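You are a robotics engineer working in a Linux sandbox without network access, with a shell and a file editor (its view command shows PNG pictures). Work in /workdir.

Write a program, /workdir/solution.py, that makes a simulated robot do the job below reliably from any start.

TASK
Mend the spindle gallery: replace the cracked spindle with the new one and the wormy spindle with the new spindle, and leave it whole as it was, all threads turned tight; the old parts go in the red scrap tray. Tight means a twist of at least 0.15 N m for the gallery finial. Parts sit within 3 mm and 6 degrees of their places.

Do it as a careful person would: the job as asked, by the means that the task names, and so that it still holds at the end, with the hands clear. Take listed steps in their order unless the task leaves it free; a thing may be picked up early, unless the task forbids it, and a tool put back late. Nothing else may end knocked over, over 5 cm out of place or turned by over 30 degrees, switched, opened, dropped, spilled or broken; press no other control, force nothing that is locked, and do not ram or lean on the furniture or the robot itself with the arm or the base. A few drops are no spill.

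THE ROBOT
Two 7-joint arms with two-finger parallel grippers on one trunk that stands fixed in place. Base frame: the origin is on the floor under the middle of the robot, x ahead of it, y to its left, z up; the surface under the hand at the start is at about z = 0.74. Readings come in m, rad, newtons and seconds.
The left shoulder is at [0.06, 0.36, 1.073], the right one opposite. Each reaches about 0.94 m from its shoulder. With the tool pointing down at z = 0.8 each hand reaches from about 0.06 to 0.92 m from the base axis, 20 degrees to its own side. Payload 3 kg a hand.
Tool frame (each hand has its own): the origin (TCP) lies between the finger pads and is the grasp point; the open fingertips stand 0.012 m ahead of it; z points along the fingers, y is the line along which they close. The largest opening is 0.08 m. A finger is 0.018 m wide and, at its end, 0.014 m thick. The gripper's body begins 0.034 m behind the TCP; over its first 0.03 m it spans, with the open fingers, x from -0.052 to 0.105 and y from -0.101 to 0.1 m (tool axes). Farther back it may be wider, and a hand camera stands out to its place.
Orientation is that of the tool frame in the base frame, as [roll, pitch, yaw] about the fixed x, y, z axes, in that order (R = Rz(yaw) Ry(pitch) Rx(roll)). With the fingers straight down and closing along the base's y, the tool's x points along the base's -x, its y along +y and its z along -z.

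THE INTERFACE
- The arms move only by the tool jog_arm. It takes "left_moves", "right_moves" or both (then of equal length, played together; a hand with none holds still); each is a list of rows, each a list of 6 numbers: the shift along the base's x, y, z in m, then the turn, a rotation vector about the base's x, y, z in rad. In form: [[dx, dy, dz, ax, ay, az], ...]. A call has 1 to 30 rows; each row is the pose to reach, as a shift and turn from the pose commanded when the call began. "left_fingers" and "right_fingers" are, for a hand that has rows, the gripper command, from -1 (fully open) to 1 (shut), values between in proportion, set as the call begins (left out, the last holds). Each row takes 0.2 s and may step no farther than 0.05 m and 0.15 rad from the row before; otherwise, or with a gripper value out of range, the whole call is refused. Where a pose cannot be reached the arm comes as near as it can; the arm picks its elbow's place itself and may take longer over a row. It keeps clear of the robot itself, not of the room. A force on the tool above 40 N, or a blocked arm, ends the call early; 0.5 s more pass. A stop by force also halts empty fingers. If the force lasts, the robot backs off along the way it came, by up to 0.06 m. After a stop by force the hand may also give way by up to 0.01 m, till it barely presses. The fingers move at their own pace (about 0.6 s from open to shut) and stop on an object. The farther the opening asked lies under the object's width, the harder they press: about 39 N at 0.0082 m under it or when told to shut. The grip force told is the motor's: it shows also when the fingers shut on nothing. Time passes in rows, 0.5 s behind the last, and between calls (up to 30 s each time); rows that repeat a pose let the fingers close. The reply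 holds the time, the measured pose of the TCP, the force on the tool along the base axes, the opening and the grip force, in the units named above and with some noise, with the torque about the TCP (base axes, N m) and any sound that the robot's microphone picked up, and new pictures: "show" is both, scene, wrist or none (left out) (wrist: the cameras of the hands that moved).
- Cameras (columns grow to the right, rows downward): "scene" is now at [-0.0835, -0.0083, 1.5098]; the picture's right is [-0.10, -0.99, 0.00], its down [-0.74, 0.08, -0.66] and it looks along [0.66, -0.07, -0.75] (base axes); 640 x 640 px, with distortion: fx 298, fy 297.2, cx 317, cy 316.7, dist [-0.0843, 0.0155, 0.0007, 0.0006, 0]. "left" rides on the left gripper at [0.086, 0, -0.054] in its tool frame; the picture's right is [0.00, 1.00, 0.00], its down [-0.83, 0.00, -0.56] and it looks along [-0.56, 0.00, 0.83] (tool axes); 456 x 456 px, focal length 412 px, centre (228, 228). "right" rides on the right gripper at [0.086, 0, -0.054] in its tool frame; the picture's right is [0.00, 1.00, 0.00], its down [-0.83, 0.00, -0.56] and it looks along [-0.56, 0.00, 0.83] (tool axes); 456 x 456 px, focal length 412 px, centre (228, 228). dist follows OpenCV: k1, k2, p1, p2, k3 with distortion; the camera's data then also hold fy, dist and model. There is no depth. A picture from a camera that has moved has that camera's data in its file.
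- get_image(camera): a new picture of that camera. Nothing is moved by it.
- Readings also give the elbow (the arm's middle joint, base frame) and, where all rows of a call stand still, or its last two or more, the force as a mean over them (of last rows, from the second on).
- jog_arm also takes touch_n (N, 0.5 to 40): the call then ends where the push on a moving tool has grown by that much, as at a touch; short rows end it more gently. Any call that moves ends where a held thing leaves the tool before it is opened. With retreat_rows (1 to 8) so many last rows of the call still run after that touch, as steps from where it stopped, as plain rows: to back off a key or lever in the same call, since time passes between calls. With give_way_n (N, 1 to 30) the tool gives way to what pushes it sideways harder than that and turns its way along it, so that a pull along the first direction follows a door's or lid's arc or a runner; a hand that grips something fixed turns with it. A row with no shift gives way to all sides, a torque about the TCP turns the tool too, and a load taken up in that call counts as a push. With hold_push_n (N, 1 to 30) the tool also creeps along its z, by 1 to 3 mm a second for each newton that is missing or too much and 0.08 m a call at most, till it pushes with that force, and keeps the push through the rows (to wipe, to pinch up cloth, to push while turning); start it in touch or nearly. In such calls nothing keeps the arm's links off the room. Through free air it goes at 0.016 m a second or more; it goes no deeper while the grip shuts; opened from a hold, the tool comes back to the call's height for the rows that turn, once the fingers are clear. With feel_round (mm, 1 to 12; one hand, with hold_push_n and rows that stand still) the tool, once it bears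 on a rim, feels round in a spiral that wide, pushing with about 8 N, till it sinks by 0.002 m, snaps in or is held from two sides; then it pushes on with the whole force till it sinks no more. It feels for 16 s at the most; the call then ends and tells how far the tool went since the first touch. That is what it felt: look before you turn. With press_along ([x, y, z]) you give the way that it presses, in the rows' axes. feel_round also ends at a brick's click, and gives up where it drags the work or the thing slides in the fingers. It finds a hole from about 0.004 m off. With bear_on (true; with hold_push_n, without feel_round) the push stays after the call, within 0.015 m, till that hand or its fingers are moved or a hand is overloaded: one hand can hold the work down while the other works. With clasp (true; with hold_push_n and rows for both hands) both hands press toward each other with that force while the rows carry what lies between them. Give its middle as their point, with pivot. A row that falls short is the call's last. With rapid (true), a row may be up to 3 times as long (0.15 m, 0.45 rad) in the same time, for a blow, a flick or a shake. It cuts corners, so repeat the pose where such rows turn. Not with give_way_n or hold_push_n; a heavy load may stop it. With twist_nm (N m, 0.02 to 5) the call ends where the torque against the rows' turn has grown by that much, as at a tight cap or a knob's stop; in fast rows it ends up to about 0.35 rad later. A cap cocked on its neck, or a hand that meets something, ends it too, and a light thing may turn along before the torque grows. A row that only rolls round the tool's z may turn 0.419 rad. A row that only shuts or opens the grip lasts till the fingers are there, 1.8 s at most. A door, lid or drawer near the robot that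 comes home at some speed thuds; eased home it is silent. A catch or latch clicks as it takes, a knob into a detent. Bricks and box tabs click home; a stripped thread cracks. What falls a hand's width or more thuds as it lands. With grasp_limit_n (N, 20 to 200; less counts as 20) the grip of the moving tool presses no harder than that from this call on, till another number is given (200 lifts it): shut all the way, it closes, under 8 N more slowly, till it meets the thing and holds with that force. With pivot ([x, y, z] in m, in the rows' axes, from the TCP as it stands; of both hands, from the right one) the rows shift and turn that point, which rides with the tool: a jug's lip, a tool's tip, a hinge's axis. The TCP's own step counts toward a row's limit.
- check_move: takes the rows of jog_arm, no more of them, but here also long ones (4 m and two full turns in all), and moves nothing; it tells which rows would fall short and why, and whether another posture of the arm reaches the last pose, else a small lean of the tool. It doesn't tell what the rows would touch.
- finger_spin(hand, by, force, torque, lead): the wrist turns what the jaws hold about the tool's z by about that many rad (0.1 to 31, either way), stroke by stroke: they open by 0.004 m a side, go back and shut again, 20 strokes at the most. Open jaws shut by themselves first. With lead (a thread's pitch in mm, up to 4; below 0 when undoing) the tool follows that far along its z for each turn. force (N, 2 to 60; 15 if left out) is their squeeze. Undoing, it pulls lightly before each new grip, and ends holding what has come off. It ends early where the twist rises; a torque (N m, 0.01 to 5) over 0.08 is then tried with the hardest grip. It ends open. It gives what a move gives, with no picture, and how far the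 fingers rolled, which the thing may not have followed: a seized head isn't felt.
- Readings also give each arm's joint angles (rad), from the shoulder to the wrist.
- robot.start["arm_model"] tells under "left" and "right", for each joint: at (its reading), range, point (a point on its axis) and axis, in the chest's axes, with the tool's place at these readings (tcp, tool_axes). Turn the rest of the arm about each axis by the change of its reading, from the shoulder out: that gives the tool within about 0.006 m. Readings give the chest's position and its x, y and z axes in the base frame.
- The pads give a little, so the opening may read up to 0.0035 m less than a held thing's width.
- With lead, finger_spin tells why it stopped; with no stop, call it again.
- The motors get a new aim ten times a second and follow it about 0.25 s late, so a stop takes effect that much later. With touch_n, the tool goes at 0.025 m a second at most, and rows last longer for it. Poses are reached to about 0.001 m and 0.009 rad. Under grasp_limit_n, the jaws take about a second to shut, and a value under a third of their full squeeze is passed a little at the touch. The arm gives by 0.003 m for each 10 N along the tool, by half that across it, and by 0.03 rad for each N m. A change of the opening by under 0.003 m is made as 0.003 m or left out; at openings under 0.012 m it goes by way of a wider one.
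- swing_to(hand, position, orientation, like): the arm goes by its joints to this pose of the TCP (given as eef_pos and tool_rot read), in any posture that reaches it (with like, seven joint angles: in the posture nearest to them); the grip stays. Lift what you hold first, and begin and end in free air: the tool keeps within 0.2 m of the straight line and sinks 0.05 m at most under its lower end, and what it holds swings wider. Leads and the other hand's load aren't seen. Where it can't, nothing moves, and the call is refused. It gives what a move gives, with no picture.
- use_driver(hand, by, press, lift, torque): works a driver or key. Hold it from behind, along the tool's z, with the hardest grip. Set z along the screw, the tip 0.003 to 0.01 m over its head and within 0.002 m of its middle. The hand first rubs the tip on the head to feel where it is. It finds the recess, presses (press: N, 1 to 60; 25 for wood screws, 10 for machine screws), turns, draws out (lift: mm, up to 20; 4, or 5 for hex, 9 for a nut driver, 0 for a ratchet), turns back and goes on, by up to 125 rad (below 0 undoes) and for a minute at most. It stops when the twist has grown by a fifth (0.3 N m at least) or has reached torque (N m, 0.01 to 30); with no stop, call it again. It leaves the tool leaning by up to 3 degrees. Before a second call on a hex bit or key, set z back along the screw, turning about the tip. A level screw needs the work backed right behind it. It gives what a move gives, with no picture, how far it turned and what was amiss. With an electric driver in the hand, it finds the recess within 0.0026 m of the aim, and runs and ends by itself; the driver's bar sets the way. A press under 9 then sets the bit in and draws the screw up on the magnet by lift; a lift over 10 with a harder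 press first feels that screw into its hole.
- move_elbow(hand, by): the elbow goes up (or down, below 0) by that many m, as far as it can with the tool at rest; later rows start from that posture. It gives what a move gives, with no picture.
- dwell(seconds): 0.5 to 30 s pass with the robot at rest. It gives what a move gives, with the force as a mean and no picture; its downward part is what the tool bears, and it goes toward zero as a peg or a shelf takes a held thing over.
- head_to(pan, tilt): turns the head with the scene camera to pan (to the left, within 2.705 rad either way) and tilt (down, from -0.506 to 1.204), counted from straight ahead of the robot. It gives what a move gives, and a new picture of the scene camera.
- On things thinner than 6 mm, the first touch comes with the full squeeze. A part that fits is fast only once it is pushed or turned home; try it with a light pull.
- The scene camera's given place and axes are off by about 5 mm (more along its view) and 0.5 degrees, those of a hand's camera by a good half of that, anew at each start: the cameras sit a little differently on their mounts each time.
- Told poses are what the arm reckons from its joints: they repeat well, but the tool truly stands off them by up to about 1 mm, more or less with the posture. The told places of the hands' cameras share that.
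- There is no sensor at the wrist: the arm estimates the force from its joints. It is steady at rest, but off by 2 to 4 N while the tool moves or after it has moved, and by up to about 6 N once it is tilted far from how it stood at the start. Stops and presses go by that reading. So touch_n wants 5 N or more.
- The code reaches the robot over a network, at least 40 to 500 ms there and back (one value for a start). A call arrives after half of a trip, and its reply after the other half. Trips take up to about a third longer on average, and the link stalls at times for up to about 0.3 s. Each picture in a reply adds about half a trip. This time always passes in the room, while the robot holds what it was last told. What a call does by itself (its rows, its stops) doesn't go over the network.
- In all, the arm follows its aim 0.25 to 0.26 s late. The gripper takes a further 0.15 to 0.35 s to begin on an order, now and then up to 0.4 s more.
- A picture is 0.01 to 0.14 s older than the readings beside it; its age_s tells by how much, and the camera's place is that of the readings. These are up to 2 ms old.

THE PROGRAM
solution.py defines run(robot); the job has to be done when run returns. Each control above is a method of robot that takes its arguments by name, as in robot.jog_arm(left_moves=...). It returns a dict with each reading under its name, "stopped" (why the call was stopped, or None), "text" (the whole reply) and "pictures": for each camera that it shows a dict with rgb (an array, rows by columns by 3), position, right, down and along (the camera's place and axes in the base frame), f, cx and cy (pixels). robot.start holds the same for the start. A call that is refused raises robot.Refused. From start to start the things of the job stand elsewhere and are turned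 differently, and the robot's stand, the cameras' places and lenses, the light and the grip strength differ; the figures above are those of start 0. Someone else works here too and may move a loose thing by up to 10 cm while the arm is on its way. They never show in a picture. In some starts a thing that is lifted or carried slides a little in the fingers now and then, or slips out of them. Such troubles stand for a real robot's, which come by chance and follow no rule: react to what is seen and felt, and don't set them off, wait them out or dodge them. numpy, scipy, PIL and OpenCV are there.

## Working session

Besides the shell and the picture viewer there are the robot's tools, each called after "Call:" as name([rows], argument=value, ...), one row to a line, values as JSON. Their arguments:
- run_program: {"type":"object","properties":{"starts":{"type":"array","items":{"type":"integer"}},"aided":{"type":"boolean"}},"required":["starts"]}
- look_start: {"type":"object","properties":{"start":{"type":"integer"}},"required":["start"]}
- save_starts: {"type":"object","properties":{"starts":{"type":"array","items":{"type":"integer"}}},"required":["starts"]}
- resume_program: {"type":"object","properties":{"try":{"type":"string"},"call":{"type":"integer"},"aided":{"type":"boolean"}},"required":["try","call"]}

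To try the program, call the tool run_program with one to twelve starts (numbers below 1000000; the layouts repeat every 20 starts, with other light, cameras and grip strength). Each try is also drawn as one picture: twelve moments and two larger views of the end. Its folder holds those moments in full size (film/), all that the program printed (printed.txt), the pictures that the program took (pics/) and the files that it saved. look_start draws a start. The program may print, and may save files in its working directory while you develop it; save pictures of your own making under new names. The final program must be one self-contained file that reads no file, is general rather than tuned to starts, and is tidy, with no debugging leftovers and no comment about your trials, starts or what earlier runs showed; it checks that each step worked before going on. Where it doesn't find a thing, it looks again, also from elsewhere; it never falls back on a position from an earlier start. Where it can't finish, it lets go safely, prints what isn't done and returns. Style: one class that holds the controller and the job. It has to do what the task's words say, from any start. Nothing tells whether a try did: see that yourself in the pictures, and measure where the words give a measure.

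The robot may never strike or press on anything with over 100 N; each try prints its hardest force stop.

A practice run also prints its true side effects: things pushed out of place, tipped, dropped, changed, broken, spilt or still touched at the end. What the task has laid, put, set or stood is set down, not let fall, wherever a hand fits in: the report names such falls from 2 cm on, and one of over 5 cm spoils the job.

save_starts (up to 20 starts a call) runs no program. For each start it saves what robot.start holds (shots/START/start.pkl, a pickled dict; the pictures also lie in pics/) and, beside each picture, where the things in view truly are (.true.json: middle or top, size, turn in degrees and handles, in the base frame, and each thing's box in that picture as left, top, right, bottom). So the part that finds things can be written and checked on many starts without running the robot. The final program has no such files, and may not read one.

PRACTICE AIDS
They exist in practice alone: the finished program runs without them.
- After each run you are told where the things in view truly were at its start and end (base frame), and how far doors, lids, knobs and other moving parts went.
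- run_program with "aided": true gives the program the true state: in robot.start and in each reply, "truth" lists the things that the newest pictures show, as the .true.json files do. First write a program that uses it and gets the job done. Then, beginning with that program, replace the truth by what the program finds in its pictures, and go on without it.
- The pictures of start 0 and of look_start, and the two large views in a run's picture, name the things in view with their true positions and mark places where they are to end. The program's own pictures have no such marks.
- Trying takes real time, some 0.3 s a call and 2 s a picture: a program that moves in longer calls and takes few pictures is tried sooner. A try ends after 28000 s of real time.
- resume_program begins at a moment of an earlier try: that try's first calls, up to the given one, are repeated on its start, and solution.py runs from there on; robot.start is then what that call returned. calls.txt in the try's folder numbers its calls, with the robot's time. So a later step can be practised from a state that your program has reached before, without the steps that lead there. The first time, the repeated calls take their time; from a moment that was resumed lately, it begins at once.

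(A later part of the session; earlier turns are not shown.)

Call:
run_program(starts=[40,45,44], aided=true)

```text
start 40: the program ran to its end; ended at 419 s after 172 calls; force stops 0; side effects: gallery rail is still touched; picture: runs/012_start40/film.png
truly, at the start (base frame, m): spindle middle [0.515, 0.185, 0.808], turned -90.0 degrees; spindle middle [0.67, 0.047, 0.818], turned -90.0 degrees; spindle middle [0.515, 0.125, 0.808], turned -90.0 degrees; spindle middle [0.67, -0.107, 0.818], turned -90.0 degrees; top rail middle [0.67, -0.005, 0.869], turned -90.0 degrees; gallery finial middle [0.67, -0.005, 0.891], turned -90.0 degrees; cracked spindle middle [0.67, 0.097, 0.818], turned -90.0 degrees; wormy spindle middle [0.67, -0.057, 0.818], turned -90.0 degrees; scrap tray top [0.497, -0.109, 0.744], turned -90.0 degrees; red tape gun middle [0.614, 0.434, 0.769], turned 10.0 degrees; red scrap tray middle [0.497, -0.109, 0.757], turned -90.0 degrees; gallery base middle [0.67, -0.005, 0.817], turned -90.0 degrees; spindle gallery leaflet middle [0.837, -0.047, 0.873], turned -93.0 degrees
truly, at the end (base frame, m): spindle middle [0.515, 0.185, 0.808], turned -90.0 degrees; spindle middle [0.67, 0.046, 0.818], turned -90.0 degrees; spindle middle [0.67, 0.096, 0.818], turned -90.0 degrees; spindle middle [0.67, -0.108, 0.818], turned -90.0 degrees; top rail middle [0.669, -0.554, 0.919], turned -90.0 degrees; gallery finial middle [0.53, 0.036, 0.755], turned -180.0 degrees; cracked spindle middle [0.498, -0.118, 0.754], turned -166.0 degrees; wormy spindle middle [0.473, -0.115, 0.754], turned -165.0 degrees; scrap tray top [0.497, -0.109, 0.744], turned -90.0 degrees; gallery base middle [0.67, -0.006, 0.817], turned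 -90.0 degrees; red tape gun middle [0.614, 0.434, 0.769], turned 10.0 degrees; red scrap tray middle [0.497, -0.109, 0.757], turned -90.0 degrees; spindle gallery leaflet middle [0.837, -0.047, 0.873], turned -93.0 degrees
truly, parts that move: brown carton right bottom flap turns from 90 (shut) to 0 (open) degrees: -0 at the start, -0 to -0 on the way, -0 at the end; brown carton back bottom flap turns from 90 (shut) to 0 (open) degrees: 0 at the start, 0 to 0 on the way, 0 at the end
FAILED RuntimeError('the left hand did not get through (out of reach)')

start 45: the program ran to its end; ended at 440 s after 162 calls; force stops 0; side effects: gallery wormy is still touched; gallery rail is still touched; picture: runs/012_start45/film.png
truly, at the start (base frame, m): spindle middle [0.615, 0.135, 0.808], turned -90.0 degrees; spindle middle [0.77, -0.003, 0.818], turned -90.0 degrees; spindle middle [0.615, 0.075, 0.808], turned -90.0 degrees; spindle middle [0.77, -0.157, 0.818], turned -90.0 degrees; top rail middle [0.77, -0.055, 0.869], turned -90.0 degrees; gallery finial middle [0.77, -0.055, 0.891], turned -90.0 degrees; cracked spindle middle [0.77, 0.047, 0.818], turned -90.0 degrees; wormy spindle middle [0.77, -0.107, 0.818], turned -90.0 degrees; scrap tray top [0.629, -0.161, 0.744], turned 94.0 degrees; red scrap tray middle [0.629, -0.161, 0.757], turned 94.0 degrees; red tape gun middle [0.714, 0.384, 0.769], turned 10.0 degrees; gallery base middle [0.77, -0.055, 0.817], turned -90.0 degrees
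truly, at the end (base frame, m): spindle middle [0.615, 0.135, 0.808], turned -90.0 degrees; spindle middle [0.77, -0.002, 0.818], turned -90.0 degrees; spindle middle [0.77, 0.048, 0.818], turned -91.0 degrees; spindle middle [0.77, -0.156, 0.818], turned -90.0 degrees; top rail middle [0.77, -0.604, 0.919], turned -90.0 degrees; gallery finial middle [0.629, -0.016, 0.755], turned 6.0 degrees; cracked spindle middle [0.644, -0.173, 0.754], turned 35.0 degrees; wormy spindle middle [0.59, -0.161, 0.973], turned -61.0 degrees; scrap tray top [0.629, -0.161, 0.744], turned 94.0 degrees; red scrap tray middle [0.629, -0.161, 0.757], turned 94.0 degrees; gallery base middle [0.77, -0.054, 0.817], turned -90.0 degrees; spindle gallery leaflet middle [1.023, -0.066, 0.873], turned -99.0 degrees
truly, parts that move: brown carton right bottom flap turns from 90 (shut) to 0 (open) degrees: -0 at the start, -0 to -0 on the way, -0 at the end; brown carton back bottom flap turns from 90 (shut) to 0 (open) degrees: 0 at the start, 0 to 0 on the way, 0 at the end
FAILED RuntimeError('the left hand did not get through (out of reach)')

start 44: the program ran to its end; ended at 741 s after 138 calls; force stops 0; side effects: gallery cracked is still touched; gallery rail is still touched; picture: runs/012_start44/film.png
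truly, at the start (base frame, m): spindle middle [0.465, 0.235, 0.808], turned -90.0 degrees; spindle middle [0.62, 0.097, 0.818], turned -90.0 degrees; spindle middle [0.465, 0.175, 0.808], turned -90.0 degrees; spindle middle [0.62, -0.057, 0.818], turned -90.0 degrees; top rail middle [0.62, 0.045, 0.869], turned -90.0 degrees; gallery finial middle [0.62, 0.045, 0.891], turned -90.0 degrees; cracked spindle middle [0.62, 0.147, 0.818], turned -90.0 degrees; wormy spindle middle [0.62, -0.007, 0.818], turned -90.0 degrees; scrap tray top [0.47, -0.081, 0.744], turned -86.0 degrees; red tape gun middle [0.564, 0.484, 0.769], turned 10.0 degrees; red scrap tray middle [0.47, -0.081, 0.757], turned -86.0 degrees; gallery base middle [0.62, 0.045, 0.817], turned -90.0 degrees; spindle gallery leaflet middle [0.886, 0.025, 0.873], turned -79.0 degrees
truly, at the end (base frame, m): spindle middle [0.465, 0.235, 0.808], turned -90.0 degrees; spindle middle [0.62, 0.097, 0.818], turned -90.0 degrees; spindle middle [0.465, 0.175, 0.808], turned -90.0 degrees; spindle middle [0.62, -0.056, 0.818], turned -90.0 degrees; top rail middle [0.62, -0.505, 0.919], turned -90.0 degrees; gallery finial middle [0.481, 0.066, 0.755], turned -15.0 degrees; cracked spindle middle [0.47, -0.08, 0.828], turned -161.0 degrees; wormy spindle middle [0.62, -0.006, 0.818], turned -90.0 degrees; scrap tray top [0.47, -0.081, 0.744], turned -86.0 degrees; red scrap tray middle [0.47, -0.081, 0.757], turned -86.0 degrees; gallery base middle [0.62, 0.045, 0.817], turned -90.0 degrees; spindle gallery leaflet middle [0.886, 0.025, 0.873], turned -79.0 degrees
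FAILED RuntimeError('the tray is no longer where it was seen')
```

```bash
cd /workdir && ls runs | tail -8 && wc -l src/*.py dev/hooks.py && cat src/b_job.py
```

```text
011_start32
011_start34
011_start35
011_start36
011_start38
012_start40
012_start44
012_start45
  419 src/a_vision.py
  595 src/b_job.py
   63 dev/hooks.py
 1077 total


# ---------------------------------------------------------------- the robot

SIDE = {'left': 1, 'right': -1}
TABLE_HEIGHT = 0.74
HALF_TURN = np.arange(-6, 6) * np.pi / 12
FULL_TURN = np.arange(-12, 12) * np.pi / 12

# The hand behind its fingers, in the tool's axes: body, connector, camera, its bracket, grip handle, wrist.
HAND = [box((42, 204), (-112, -34)), box((26, 34), (-83, -44), (-40, 0)), box((39, 30), (-85, -47), (93.5, 0)),
        box((55, 16), (-100, -70), (52.5, 0)), box((110, 180), (-152, -112)), box((90, 90), (-270, -152))]
CAMERA = pose([0.086, 0, -0.054], np.array([Y, [-0.8276, 0, -0.5613], [-0.5613, 0, 0.8276]]).T)


def fingers(opening):
    half = opening / MM / 2
    return [part for k in (-1, 1) for part in (box((19, 15), (-12, 12.5), (0, k * (half + 7))),
                                               box((23, 25), (-34, -10), (0, k * (half + 13))))]


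def skin(boxes, gap=8 * MM):
    """Points all over the faces of the boxes."""
    points = []
    for s in boxes:
        lines = [np.linspace(a, b, int((b - a) / gap) + 2) for a, b in zip(s.low, s.high)]
        grid = np.array(list(itertools.product(*lines)))
        points.append(grid[((grid == s.low) | (grid == s.high)).any(1)])
    return np.vstack(points)


HAND_SKIN = skin(HAND)


def tool_pose(p=(0, 0, 0), yaw=0.0, lean=0.0):
    """Fingers down. At yaw 0 the camera is on the robot's side; lean tips the fingers away from the camera."""
    return pose(p, turn(UP * yaw) @ turn(-Y * lean) @ np.diag([-1.0, 1.0, -1.0]))


def tool_yaw(T):
    return float(np.arctan2(-T[0, 1], T[1, 1]))


def viewpoint(target, distance, yaw=0.0, lean=0.0):
    """The tool pose at which the hand's camera looks at the target from that distance."""
    T = tool_pose(yaw=yaw, lean=lean)
    return pose(target - place(T @ CAMERA, UP * distance)) @ T


def wrap(angle):
    return (angle + np.pi) % (2 * np.pi) - np.pi


def at(x=0.0, y=0.0, z=0.0):
    """A shift given in mm, as a pose."""
    return pose(np.array([x, y, z]) * MM)


class GalleryMender:
    """The controller of both arms, and the job."""

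    FINIAL_GRIP = tool_pose([0, 0, 15 * MM])
    TIGHTENING = 0.3

    def __init__(self, robot):
        self.robot = robot
        self.now = robot.start
        self.shoulder = {hand: np.add(self.now['chest position'], self.now['arm_model'][hand]['point'][0])
                         for hand in SIDE}
        self.mount = {camera: np.zeros(6) for camera in (*SIDE, 'scene')}
        self.load = dict.fromkeys(SIDE)
        self.holder = self.fitter = None
        self.base = self.stand = self.tray = None
        self.table = TABLE_HEIGHT
        self.filled, self.stocked = list(SLOTS), list(STAND_HOLES)
        self.finial = NS(name='finial', what=FINIAL, width=26 * MM, T=None, home=True)
        self.rail = NS(name='top rail', what=RAIL, width=34 * MM, T=None, home=True)
        self.scrapped = []

    # ------------------------------------------------------------ controller

    def call(self, control, **arguments):
        """Runs one control and returns why it stopped, if it did."""
        self.now = getattr(self.robot, control)(**arguments)
        return self.now['stopped']

    def tool(self, hand):
        return pose(self.now[hand + '_eef_pos'], Rotation.from_euler('xyz', self.now[hand + '_tool_rot']).as_matrix())

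    def opening(self, hand):
        return self.now[hand + '_opening']

    def held(self, hand):
        """The pose of the part in the hand."""
        return self.tool(hand) @ inverse(self.load[hand].grip)

    def bearing(self, hand, T):
        way = T[:3, 3] - self.shoulder[hand]
        return np.arctan2(way[1], way[0])

    def roll(self, hand, T):
        """About how far the last joint is from the middle of its range at tool pose T, as a turn to the left."""
        return wrap(tool_yaw(T) - self.bearing(hand, T) + SIDE[hand] * np.pi / 4)

    def in_reach(self, hand, T):
        way = place(T, -0.21 * UP) - self.shoulder[hand]
        along = way @ T[:3, 2]
        stretch = np.hypot(along, np.linalg.norm(way - along * T[:3, 2]) - 0.088)
        return 0.2 < stretch < 0.705 and abs(self.roll(hand, T)) < 2.75

    def jog(self, hand, goal, step=0.04, **options):
        """Moves the tool straight to the goal, turning it the way round that the wrist allows."""
        while True:
            start = self.tool(hand)
            shift = goal[:3, 3] - start[:3, 3]
            yaw = (self.roll(hand, goal) - self.roll(hand, start)
                   + self.bearing(hand, goal) - self.bearing(hand, start))
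            swing = Rotation.from_matrix(turn(-UP * yaw) @ goal[:3, :3] @ start[:3, :3].T).as_rotvec()
            count = int(max(np.linalg.norm(shift) / step, np.hypot(yaw, np.linalg.norm(swing)) / 0.125)) + 1
            rows = [[*(shift * k), *Rotation.from_matrix(turn(UP * yaw * k) @ turn(swing * k)).as_rotvec()]
                    for k in np.arange(1, min(count, 22) + 1) / count]
            stopped = self.call('jog_arm', **{hand + '_moves': np.array(rows).tolist()}, **options)
            self.check_load(hand)
            if stopped or count <= 22 or np.allclose(start, self.tool(hand), atol=0.003):
                return stopped

    def move(self, hand, goal, step=0.04, **options):
        """A move that has to arrive."""
        stopped = self.jog(hand, goal, step, **options)
        if stopped or apart(self.tool(hand), goal) > 0.008:
            raise RuntimeError(f'the {hand} hand did not get through ({stopped or "out of reach"})')

    def settle(self, hand, goal, point=(0, 0, 0)):
        """Moves until the point, given in the tool's axes, is as near to its goal as the arm can bring it."""
        self.move(hand, goal, 0.02)
        for _ in range(4):
            tool = self.tool(hand)
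            miss = place(goal, point) - place(tool, point)
            askew = Rotation.from_matrix(goal[:3, :3] @ tool[:3, :3].T).magnitude()
            if np.linalg.norm(miss[:2]) < 0.3 * MM and abs(miss[2]) < 0.7 * MM and askew < 0.006:
                break
            self.move(hand, goal if askew >= 0.006 else pose(miss) @ tool)

    def travel(self, hand, goal, strict=True):
        """Goes to the goal by way of a height that clears the gallery."""
        start = self.tool(hand)
        hang = self.load[hand].hang if self.load[hand] else 0.03
        height = self.table + 0.172 + hang if self.finial.home else self.table + 0.152 + hang
        for end in (start, goal):
            if end[2, 3] < height - 0.005:
                self.move(hand, raised(end, height - end[2, 3]))
        if strict:
            self.move(hand, goal)
        elif self.jog(hand, goal):
            raise RuntimeError(f'the {hand} hand met something ({self.now["stopped"]})')

    def park(self, hand):
        self.travel(hand, tool_pose([0.42, 0.41 * SIDE[hand], 1.1]))

    def set_jaws(self, hand, opening):
        self.call('jog_arm', **{hand + '_moves': [[0.0] * 6], hand + '_fingers': float(1 - opening / 0.04)})

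    def grasp(self, hand, part, T):
        """Shuts the jaws on the part, which is at pose T."""
        self.set_jaws(hand, 0.0)
        if not -4.5 * MM < self.opening(hand) - part.width < 3 * MM:
            self.set_jaws(hand, part.width + 0.014)
            raise RuntimeError(f'the jaws missed the {part.name}')
        part.grip = inverse(T) @ self.tool(hand)
        part.grip = nudge(part.grip, [0, place(inverse(part.grip), np.zeros(3))[1], 0, 0, 0, 0])
        part.hang = max(0.03, self.tool(hand)[2, 3] - place(T, skin(part.what.solids))[:, 2].min())
        part.home = False
        self.load[hand] = part

    def release(self, hand):
        part = self.load[hand]
        part.T, self.load[hand] = self.held(hand), None
        self.set_jaws(hand, part.width + 0.013)

    def check_load(self, hand):
        part = self.load[hand]
        if part and self.opening(hand) < part.width / 2 - 2 * MM:
            part.T, self.load[hand] = self.held(hand), None
            part.dropped = True
            raise RuntimeError(f'the {part.name} slipped out of the {hand} hand')

    # ------------------------------------------------------------ seeing

    def look(self, camera):
        picture = self.robot.get_image(camera=camera)['pictures'][camera]
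        covers = [(fingers(self.opening(hand)) + ([] if hand == camera else HAND), self.tool(hand)) for hand in SIDE]
        return make_view(picture, self.mount[camera], covers)

    def look_from(self, hand, T):
        self.travel(hand, T, strict=False)
        return self.look(hand)

    def look_at_gallery(self, hand, point, distance, yaw=0.0, lean=0.0):
        return self.look_from(hand, self.base @ viewpoint(np.array(point) * MM, distance, yaw, lean))

    def gallery(self):
        return gallery(self.filled, self.rail.home, self.finial.home)

    def obstacles(self):
        known = [(self.gallery().solids, self.base), (stand(self.stocked).solids, self.stand), (TRAY_WALLS, self.tray)]
        return [(solids, T) for solids, T in known if T is not None]

    def clearance(self, T, opening):
        """How near the hand comes to the known things at tool pose T."""
        body, tips = place(T, HAND_SKIN), place(T, skin(fingers(opening), 5 * MM))
        return min(gaps(np.vstack([body, tips]), self.obstacles()).min(), body[:, 2].min() - self.table)

    def past_load(self, hand, view):
        """The view, with what the hand holds blocking the sight."""
        load = [(self.load[hand].what.solids, self.held(hand))] if self.load[hand] else []
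        return NS(**{**vars(view), 'covers': view.covers + load})

    def measure_base(self, views):
        """Measures the gallery anew, since it has some play in its cleats."""
        found = max((fit(views, self.gallery(), self.base @ at(x, y), [2 * MM, 2 * MM, MM, 0.002, 0.002, 0.006])
                     for x, y in ((0, 0), (2, 0), (-2, 0), (0, 2), (0, -2))), key=lambda f: f.support)
        if found.support < 0.45:
            raise RuntimeError('the gallery is not to be seen where it stood')
        self.base = pose(found.T[:3, 3], turn(UP * heading(found.T)))
        return found.T

    def measure_load(self, hand, view):
        """Measures how the part sits in the jaws, since it may have slid or turned between the pads."""
        part, tool = self.load[hand], self.tool(hand)
        poses = [nudge(tool, [0, 0, 0, 0, angle, 0]) @ inverse(part.grip) for angle in np.linspace(-0.4, 0.4, 21)]
        guesses = search(view, part.what, poses, lattice(0.018, 1.5 * MM, tool[:3, [0, 2]].T), 1.5 * MM, count=3)
        found = max((fit([view], part.what, T, [3 * MM, 0.7 * MM, 3 * MM, 0.005, 0.04, 0.005], axes=tool)
                     for T in [self.held(hand)] + guesses), key=lambda f: f.support)
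        if found.support < 0.4:
            raise RuntimeError(f'the {part.name} is not to be seen in the {hand} hand')
        part.grip = inverse(found.T) @ tool

    def seek(self, hand, name, what, guess, angles, view=None):
        """Finds a thing that stands on the table near the guess, looking round more widely if need be."""
        for k, shift in enumerate(sorted(lattice(0.16, 0.16), key=np.linalg.norm)):
            spot = pose(guess[:3, 3] * [1, 1, 0] + shift + self.table * UP)
            if view is None or k:
                view = self.look_from(hand, viewpoint(spot[:3, 3] + 0.03 * UP, 0.36, lean=-0.15))
            found = locate(self.past_load(hand, view), what, spot, 0.14, angles, avoid=[(BOARD, self.base)])
            if found.support > 0.4 and found.contrast > 0.28 and found.support + found.contrast > 1.0:
                return found.T
        raise RuntimeError(f'the {name} is not to be found')

    # ------------------------------------------------------------ getting to know the place

    def survey(self):
        """Finds the gallery, the stand and the tray with the head camera, and shares out the work."""
        for hand in SIDE:
            self.park(hand)
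        for pan, tilt_down in ((0.0, 0.8), (0.4, 0.9), (-0.4, 0.9), (0.0, 0.6)):
            self.call('head_to', pan=pan, tilt=tilt_down)
            view = self.look('scene')
            ahead = pose([0.65, pan, TABLE_HEIGHT]) @ at(z=-TABLE_Z)
            found = locate(view, gallery(), ahead, 0.45, np.linspace(-1.4, 1.4, 17))
            if found.support > 0.5 and found.contrast > 0.35:
                break
        else:
            raise RuntimeError('the gallery is not to be found')
        self.base = found.T
        around = pose(place(self.base, UP * TABLE_Z * MM))
        self.stand = locate(view, stand(), around, 0.4, HALF_TURN, avoid=[(BOARD, self.base)]).T
        self.tray = locate(view, TRAY, around, 0.45, HALF_TURN, avoid=[(BOARD, self.base)]).T
        hands = sorted(SIDE, key=lambda hand: SIDE[hand] * (self.stand[1, 3] - self.base[1, 3]))
        if not self.in_reach(hands[0], self.base @ at(z=FINIAL_Z + 60) @ self.FINIAL_GRIP):
            hands.reverse()
        self.holder, self.fitter = hands

    def calibrate(self, hand, poses):
        """Finds how the hand's camera sits on its mount, from views of the gallery at these tool poses."""
        for yaw in (0.0, 0.3, -0.3):
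            overview = self.look_at_gallery(hand, (0, 0, 80), 0.42, yaw, 0.2)
            found = locate(overview, self.gallery(), self.base, 0.06, (-0.08, 0, 0.08))
            if found.support > 0.35 and found.contrast > 0.25:
                break
        else:
            raise RuntimeError(f'the {hand} hand does not see the gallery')
        self.base = found.T
        views = [overview] + [self.look_from(hand, self.base @ T) for T in poses]
        found = max((fit(views, self.gallery(), self.base, [3 * MM, 3 * MM, 3 * MM, 0.002, 0.002, 0.01], reach,
                         mount=self.mount[hand]) for reach in (10, 18)), key=lambda f: f.support)
        if found.support < 0.55:
            raise RuntimeError(f'the views of the {hand} hand do not agree')
        self.mount[hand] = found.mount
        self.base = pose(found.T[:3, 3], turn(UP * heading(found.T)))
        self.table = self.base[2, 3] + TABLE_Z * MM
        for view in views:
            view.eye = nudge(view.told, found.mount)
        return views

    def rate_spindles(self, hand, yaw=0.0):
        """The blemishes of the spindle in each slot."""
        rating = {}
        for y in (-77, 77):
            view = self.look_at_gallery(hand, (0, y, 68), 0.25, yaw, 0.5)
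            base = self.measure_base([view])
            rating.update({slot: blemishes(view, base @ at(0, slot, SLOT_Z)) for slot in SLOTS if slot * y > 0})
        return rating

    def examine(self):
        """Readies the hand that changes the spindles, and finds the slots of the cracked and the wormy one."""
        hand = self.fitter
        self.calibrate(hand, [viewpoint(np.array(point) * MM, distance, yaw * SIDE[hand], lean)
< truncated lines 321-324 >
...                     ((0, -50, 90), 0.2, 0.0, 0.6))])
        worst = {slot: NS(share=0.0, length=0.0) for slot in SLOTS}
        for yaw in (0.0, 0.5, -0.5):
            for slot, seen in self.rate_spindles(hand, yaw).items():
                worst[slot] = max(worst[slot], seen, key=lambda b: b.share)
            order = sorted(SLOTS, key=lambda slot: -worst[slot].share)
            if worst[order[1]].share > 0.015 + 2 * worst[order[2]].share:
                break
        else:
            raise RuntimeError('the damaged spindles cannot be told from the sound ones')
        self.stand = self.seek(hand, 'stand with the new spindles', stand(), self.stand, HALF_TURN)
        self.park(hand)
        return sorted(order[:2], key=lambda slot: -worst[slot].length)

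    # ------------------------------------------------------------ the finial

    def round_poses(self, hand, T):
        """Tool poses over T, a quarter turn apart, across the range of the wrist."""
        middle = self.bearing(hand, T) - SIDE[hand] * np.pi / 4
        return [tool_pose(T[:3, 3], middle + SIDE[hand] * k * np.pi / 2) for k in (1.5, 0.5, -0.5, -1.5)]

    def centre_on_finial(self, hand, centre):
        """Brings the open jaws round the finial on its stud, and returns how high it stands over the rail."""
        seat = pose(centre)
        view = self.look(hand)
        found = max((fit([view], FINIAL, raised(seat, z * MM), [0.5 * MM, 0.5 * MM, 2 * MM, 0.01, 0.01, 0])
                     for z in (0, 2, 4, 6)), key=lambda f: f.support)
        if found.support < 0.35:
            raise RuntimeError('the finial is not to be seen on its stud')
        height = found.T[2, 3] - centre[2]
        goal = raised(seat, np.clip(height, 0, 7 * MM)) @ tool_pose(yaw=tool_yaw(self.tool(hand))) @ at(z=-15)
        if apart(goal, self.tool(hand)) > 0.01:
            self.move(hand, goal, 0.01, touch_n=10)
        self.settle(hand, goal)
        return height

    def unscrew_finial(self):
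        hand, finial = self.holder, self.finial
        over = self.round_poses(hand, self.base @ at(z=FINIAL_Z + 75))
        views = self.calibrate(hand, [viewpoint(UP * 0.09, 0.24, lean=0.5)] + [inverse(self.base) @ T for T in over])
        centre = fit(views[2:], FINIAL, self.base @ at(z=FINIAL_Z), [2 * MM, 2 * MM, 0.3 * MM, 0, 0, 0]).T[:3, 3]
        self.finial_spot = self.free_spot(hand)
        self.set_jaws(hand, 0.04)
        self.travel(hand, tool_pose(centre + 0.05 * UP, tool_yaw(self.tool(hand))))
        for _ in range(10):
            height = self.centre_on_finial(hand, centre)
            stopped = self.call('finger_spin', hand=hand, by=-31, force=30, torque=0.6, lead=-1.0)
            if stopped and 'come off' in stopped:
                break
        else:
            raise RuntimeError('the finial does not come off')
        self.grasp(hand, finial, pose(self.tool(hand)[:3, 3] - 15 * MM * UP, turn(UP * tool_yaw(self.tool(hand)))))
        self.move(hand, raised(self.tool(hand), 0.015), 0.005, touch_n=10)

    def free_spot(self, hand):
        """A tool pose at which the finial can be stood on bare table in front of the gallery."""
        middle = place(self.base, [-0.13, 0, TABLE_Z * MM])
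        view = self.look_from(hand, viewpoint(middle, 0.38, heading(self.base), -0.25))
        self.tray = self.seek(hand, 'scrap tray', TRAY, self.tray, HALF_TURN, view)
        spots = middle + lattice(0.2, 0.01)
        patches = project(view, spots[:, None] + lattice(0.025, 0.005))
        shade = sample(view.rgb, patches).sum(2)
        bare = ((sample(view.tints['plain'], patches).mean(1) > 0.93) & in_frame(view, patches).all(1)
                & (shade.std(1) < 0.15 * shade.mean(1)))
        merit = np.minimum(gaps(spots, self.obstacles()), 0.045) - 0.1 * np.linalg.norm(spots - middle, axis=1)
        for spot in spots[bare][np.argsort(-merit[bare])][:60]:
            T = self.best_pose(hand, [pose(spot, turn(UP * yaw)) @ self.FINIAL_GRIP for yaw in FULL_TURN[::2]], 0.04)
            if T is not None and self.clearance(T, 0.04) > 0.012:
                return T
        raise RuntimeError('there is no free place for the finial')

    def best_pose(self, hand, poses, opening, enough=0.02):
        """Of the tool poses in reach, the one that leaves the hand most room, with the wrist least turned."""
        poses = [T for T in poses if self.in_reach(hand, T)]
        return max(poses, default=None,
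                   key=lambda T: min(self.clearance(T, opening), enough) - 0.001 * abs(self.roll(hand, T)))

    def set_finial_down(self):
        hand = self.holder
        self.travel(hand, raised(self.finial_spot, 0.04))
        if not self.jog(hand, raised(self.finial_spot, -0.006), 0.01, touch_n=6):
            raise RuntimeError('the finial did not meet the table')
        self.release(hand)
        self.move(hand, raised(self.tool(hand), 0.05))

    def fetch_finial(self):
        hand, finial = self.holder, self.finial
        self.set_jaws(hand, 0.045)
        self.tray = self.seek(hand, 'scrap tray', TRAY, self.tray, HALF_TURN)
        T = self.seek(hand, 'finial', FINIAL, finial.T, (0,))
        goal = self.best_pose(hand, [P @ self.FINIAL_GRIP for P in turned(T, FULL_TURN)], 0.045)
        self.travel(hand, raised(goal, 0.04))
        found = locate(self.look(hand), FINIAL, T, 0.015)
        if found.support < 0.4 or found.contrast < 0.3:
            raise RuntimeError('the finial is no longer where it was seen')
        goal = pose(found.T[:3, 3] - T[:3, 3]) @ goal
        self.move(hand, goal, 0.01, touch_n=10)
        self.settle(hand, goal)
        self.grasp(hand, finial, goal @ inverse(self.FINIAL_GRIP))

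    def find_stud(self, hand):
        """Where the finial's underside comes to lie on the rail, measured from all round."""
        views = [self.look_from(hand, T) for T in self.round_poses(hand, self.base @ at(z=FINIAL_Z + 50))]
        base = self.measure_base(views)
        found = fit(views, thing('gold', [STUD], screens=rail_shapes(RAIL_Z)[0]), base, [MM, MM, 0.2 * MM, 0, 0, 0], 4)
        return place(found.T, UP * FINIAL_Z * MM)

    def start_finial(self, centre):
        """Sets the held finial on top of the stud."""
        hand, finial = self.holder, self.finial
        seat = pose(centre, turn(UP * heading(self.base)))
        self.travel(hand, raised(seat, 0.03) @ finial.grip)
        self.measure_load(hand, self.look(hand))
        self.settle(hand, raised(seat, 0.009) @ finial.grip)
        if not self.jog(hand, raised(self.tool(hand), -0.01), 0.002, touch_n=5):
            raise RuntimeError('the finial did not meet its stud')
        self.load[hand], finial.home = None, True

    def tighten_finial(self, centre):
        hand = self.holder
        for _ in range(10):
            stopped = self.call('finger_spin', hand=hand, by=31, force=15, torque=self.TIGHTENING, lead=1.0)
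            height = self.centre_on_finial(hand, centre)
            if height < 1.2 * MM and self.finial_resists(hand):
                break
        else:
            raise RuntimeError('the finial does not turn tight')
        self.move(hand, raised(self.tool(hand), 0.05))

    def finial_resists(self, hand):
        """Tries the finial with a slow turn under the full grip; tells whether it held the tightening twist."""
        middle = self.bearing(hand, self.tool(hand)) - SIDE[hand] * np.pi / 4
        for yaw in (middle + 1.3, middle + 1.1):
            self.move(hand, tool_pose(self.tool(hand)[:3, 3], yaw))
        self.set_jaws(hand, 0.0)
        rows = [[0.0, 0.0, 0.0, 0.0, 0.0, -0.04 * k] for k in range(1, 31)]
        stopped = self.call('jog_arm', **{hand + '_moves': rows}, twist_nm=self.TIGHTENING)
        self.set_jaws(hand, 0.04)
        return bool(stopped)

    # ------------------------------------------------------------ the rail

    def lift_rail(self):
        hand, rail = self.holder, self.rail
        grip = tool_pose([0, 0, 3 * MM], -SIDE[hand] * np.pi / 2)
        self.set_jaws(hand, 0.05)
        view = self.look_from(hand, self.base @ at(z=RAIL_Z + 45) @ grip)
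        found = fit([view], RAIL, self.base @ at(z=RAIL_Z), [1.5 * MM, 1.5 * MM, 0.5 * MM, 0, 0, 0.005])
        if found.support < 0.45:
            raise RuntimeError('the rail is not to be seen on the gallery')
        self.move(hand, found.T @ grip, 0.01, touch_n=10)
        self.settle(hand, found.T @ grip)
        self.grasp(hand, rail, found.T)
        self.move(hand, raised(self.tool(hand), 0.03), 0.005, touch_n=15)
        aside = self.base @ at(0, SIDE[hand] * 550, RAIL_Z + 50) @ grip
        self.travel(hand, aside, strict=False)

    def refit_rail(self):
        hand, rail = self.holder, self.rail
        views = []
        for x in (-45, 0):
            view = self.look_from(hand, self.base @ at(x, 0, RAIL_Z + 48) @ rail.grip)
            self.measure_load(hand, view)
            views.append(self.past_load(hand, view))
        seat = self.measure_base(views) @ at(z=RAIL_Z)
        self.settle(hand, raised(seat, 0.024) @ rail.grip)
        self.jog(hand, raised(self.tool(hand), -0.028), 0.003, touch_n=8)
        if self.held(hand)[2, 3] - seat[2, 3] > 2.5 * MM:
            raise RuntimeError('the rail does not go down over its pins')
        self.release(hand)
        rail.home = True
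        self.move(hand, raised(self.tool(hand), 0.05))

    # ------------------------------------------------------------ the spindles

    def spindle_grip(self, lean):
        return tool_pose([0, 0, 83 * MM], lean=lean)

    def take_spindle(self, part, T, lean):
        """Draws the spindle that stands at pose T out of its hole."""
        hand, grip = self.fitter, self.spindle_grip(lean)
        self.set_jaws(hand, 0.034)
        view = self.look_from(hand, raised(T @ grip @ at(z=-35), 0.015))
        found = locate(view, SPINDLE, T, 0.006, spread=(2 * MM, 2 * MM, 0.5 * MM, 0.01, 0.01, 0))
        if found.support < 0.4:
            raise RuntimeError(f'the {part.name} is not to be seen in its place')
        goal = pose(place(found.T, grip[:3, 3]), T[:3, :3] @ grip[:3, :3])
        self.move(hand, goal, 0.01, touch_n=10)
        self.settle(hand, goal)
        self.grasp(hand, part, goal @ inverse(grip))

    def draw_out(self, hand):
        self.move(hand, raised(self.tool(hand), 0.02), 0.005, touch_n=30)

    def tray_pose(self, hand):
        """The tool pose that lays the held spindle in the tray, nearly level and with its foot on the floor."""
        part, options = self.load[hand], []
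        ends = np.array([[0, 0, -11], [0, 0, 102]]) * MM
        for yaw, x, y in itertools.product(FULL_TURN, (-22, 0, 22), (-20, 0, 20)):
            lying = at(x, y, TRAY_FLOOR + 9.5) @ pose(R=turn(UP * yaw)) @ at(x=-43) @ pose(R=turn(Y * 1.25))
            margin = (np.array([64.5, 92]) * MM - np.abs(place(lying, ends)[:, :2])).min()
            T = self.tray @ lying @ part.grip
            if margin > 0.015 and self.in_reach(hand, T):
                axis = place(self.tray @ lying, np.linspace(*ends, 8))
                room = gaps(axis, [(SPINDLE.solids, old.T) for old in self.scrapped]).min()
                options.append((min(margin, 0.03) + min(room, 0.025) - 0.004 * abs(wrap(tool_yaw(T) - heading(self.base))), T))
        options = [(merit + 4 * min(self.clearance(T, 0.032), 0.012), T)
                   for merit, T in sorted(options, key=lambda o: -o[0])[:60]]
        if not options:
            raise RuntimeError('the tray is out of reach')
        return max(options, key=lambda o: o[0])[1]

    def lay_in_tray(self):
        hand = self.fitter
        part = self.load[hand]
        view = self.look_from(hand, raised(self.tray_pose(hand), 0.17))
        self.measure_load(hand, view)
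        self.tray = self.seek(hand, 'scrap tray', TRAY, self.tray, HALF_TURN, view)
        goal = self.tray_pose(hand)
        self.travel(hand, raised(goal, 0.06))
        found = locate(self.past_load(hand, self.look(hand)), TRAY, self.tray, 0.03, (-0.1, 0, 0.1))
        if found.contrast < 0.6 or apart(found.T, self.tray) > 0.015:
            raise RuntimeError('the tray is no longer where it was seen')
        self.jog(hand, goal, 0.01, touch_n=6)
        if apart(self.tool(hand), goal) > 0.022:
            raise RuntimeError('something is in the way over the tray')
        self.release(hand)
        self.move(hand, raised(self.tool(hand), 0.17))
        self.scrapped.append(part)

    def insert_spindle(self, slot):
        hand = self.fitter
        part = self.load[hand]
        foot = place(inverse(part.grip), -11 * MM * UP)
        self.travel(hand, self.base @ at(0, slot, SLOT_Z + 32) @ part.grip)
        for _ in range(6):
            for height in (18, 14):
                view = self.look(hand)
                self.measure_load(hand, view)
                hole = place(self.measure_base([self.past_load(hand, view)]), np.array([0, slot, SLOT_Z]) * MM)
                seat = pose(hole, turn(UP * tool_yaw(self.tool(hand))))
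                self.settle(hand, raised(seat, height * MM) @ part.grip, foot)
            self.jog(hand, raised(self.tool(hand), -0.017), 0.002, touch_n=5)
            if self.held(hand)[2, 3] - hole[2] < 3 * MM:
                break
            self.move(hand, raised(self.tool(hand), 0.008))
        else:
            raise RuntimeError(f'the {part.name} does not go into its hole')
        self.release(hand)
        self.filled.append(slot)
        self.move(hand, raised(self.tool(hand) @ at(z=-35), 0.015), 0.015)

    # ------------------------------------------------------------ the job

    def run(self):
        self.survey()
        cracked, wormy = self.examine()
        self.unscrew_finial()
        self.set_finial_down()
        self.lift_rail()
        for name, slot in (('cracked', cracked), ('wormy', wormy)):
            old = NS(name=name + ' spindle', what=SPINDLE, width=19 * MM, T=None, home=True)
            self.take_spindle(old, self.base @ at(0, slot, SLOT_Z), 0.7)
            self.filled.remove(slot)
            self.draw_out(self.fitter)
            self.lay_in_tray()
            new = NS(name='new spindle', what=SPINDLE, width=19 * MM, T=None, home=True)
            self.stand = self.seek(self.fitter, 'stand with the new spindles', stand(self.stocked), self.stand, FULL_TURN)
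            hole = self.stocked[0]
            self.take_spindle(new, pose(place(self.stand, np.array([0, hole, STAND_Z]) * MM), self.base[:3, :3]), 0.55)
            self.stocked.remove(hole)
            self.draw_out(self.fitter)
            self.insert_spindle(slot)
        self.park(self.fitter)
        self.refit_rail()
        centre = self.find_stud(self.holder)
        self.fetch_finial()
        self.start_finial(centre)
        self.tighten_finial(centre)
        self.rate_spindles(self.holder)
        self.park(self.holder)


def run(robot):
    GalleryMender(robot).run()
```

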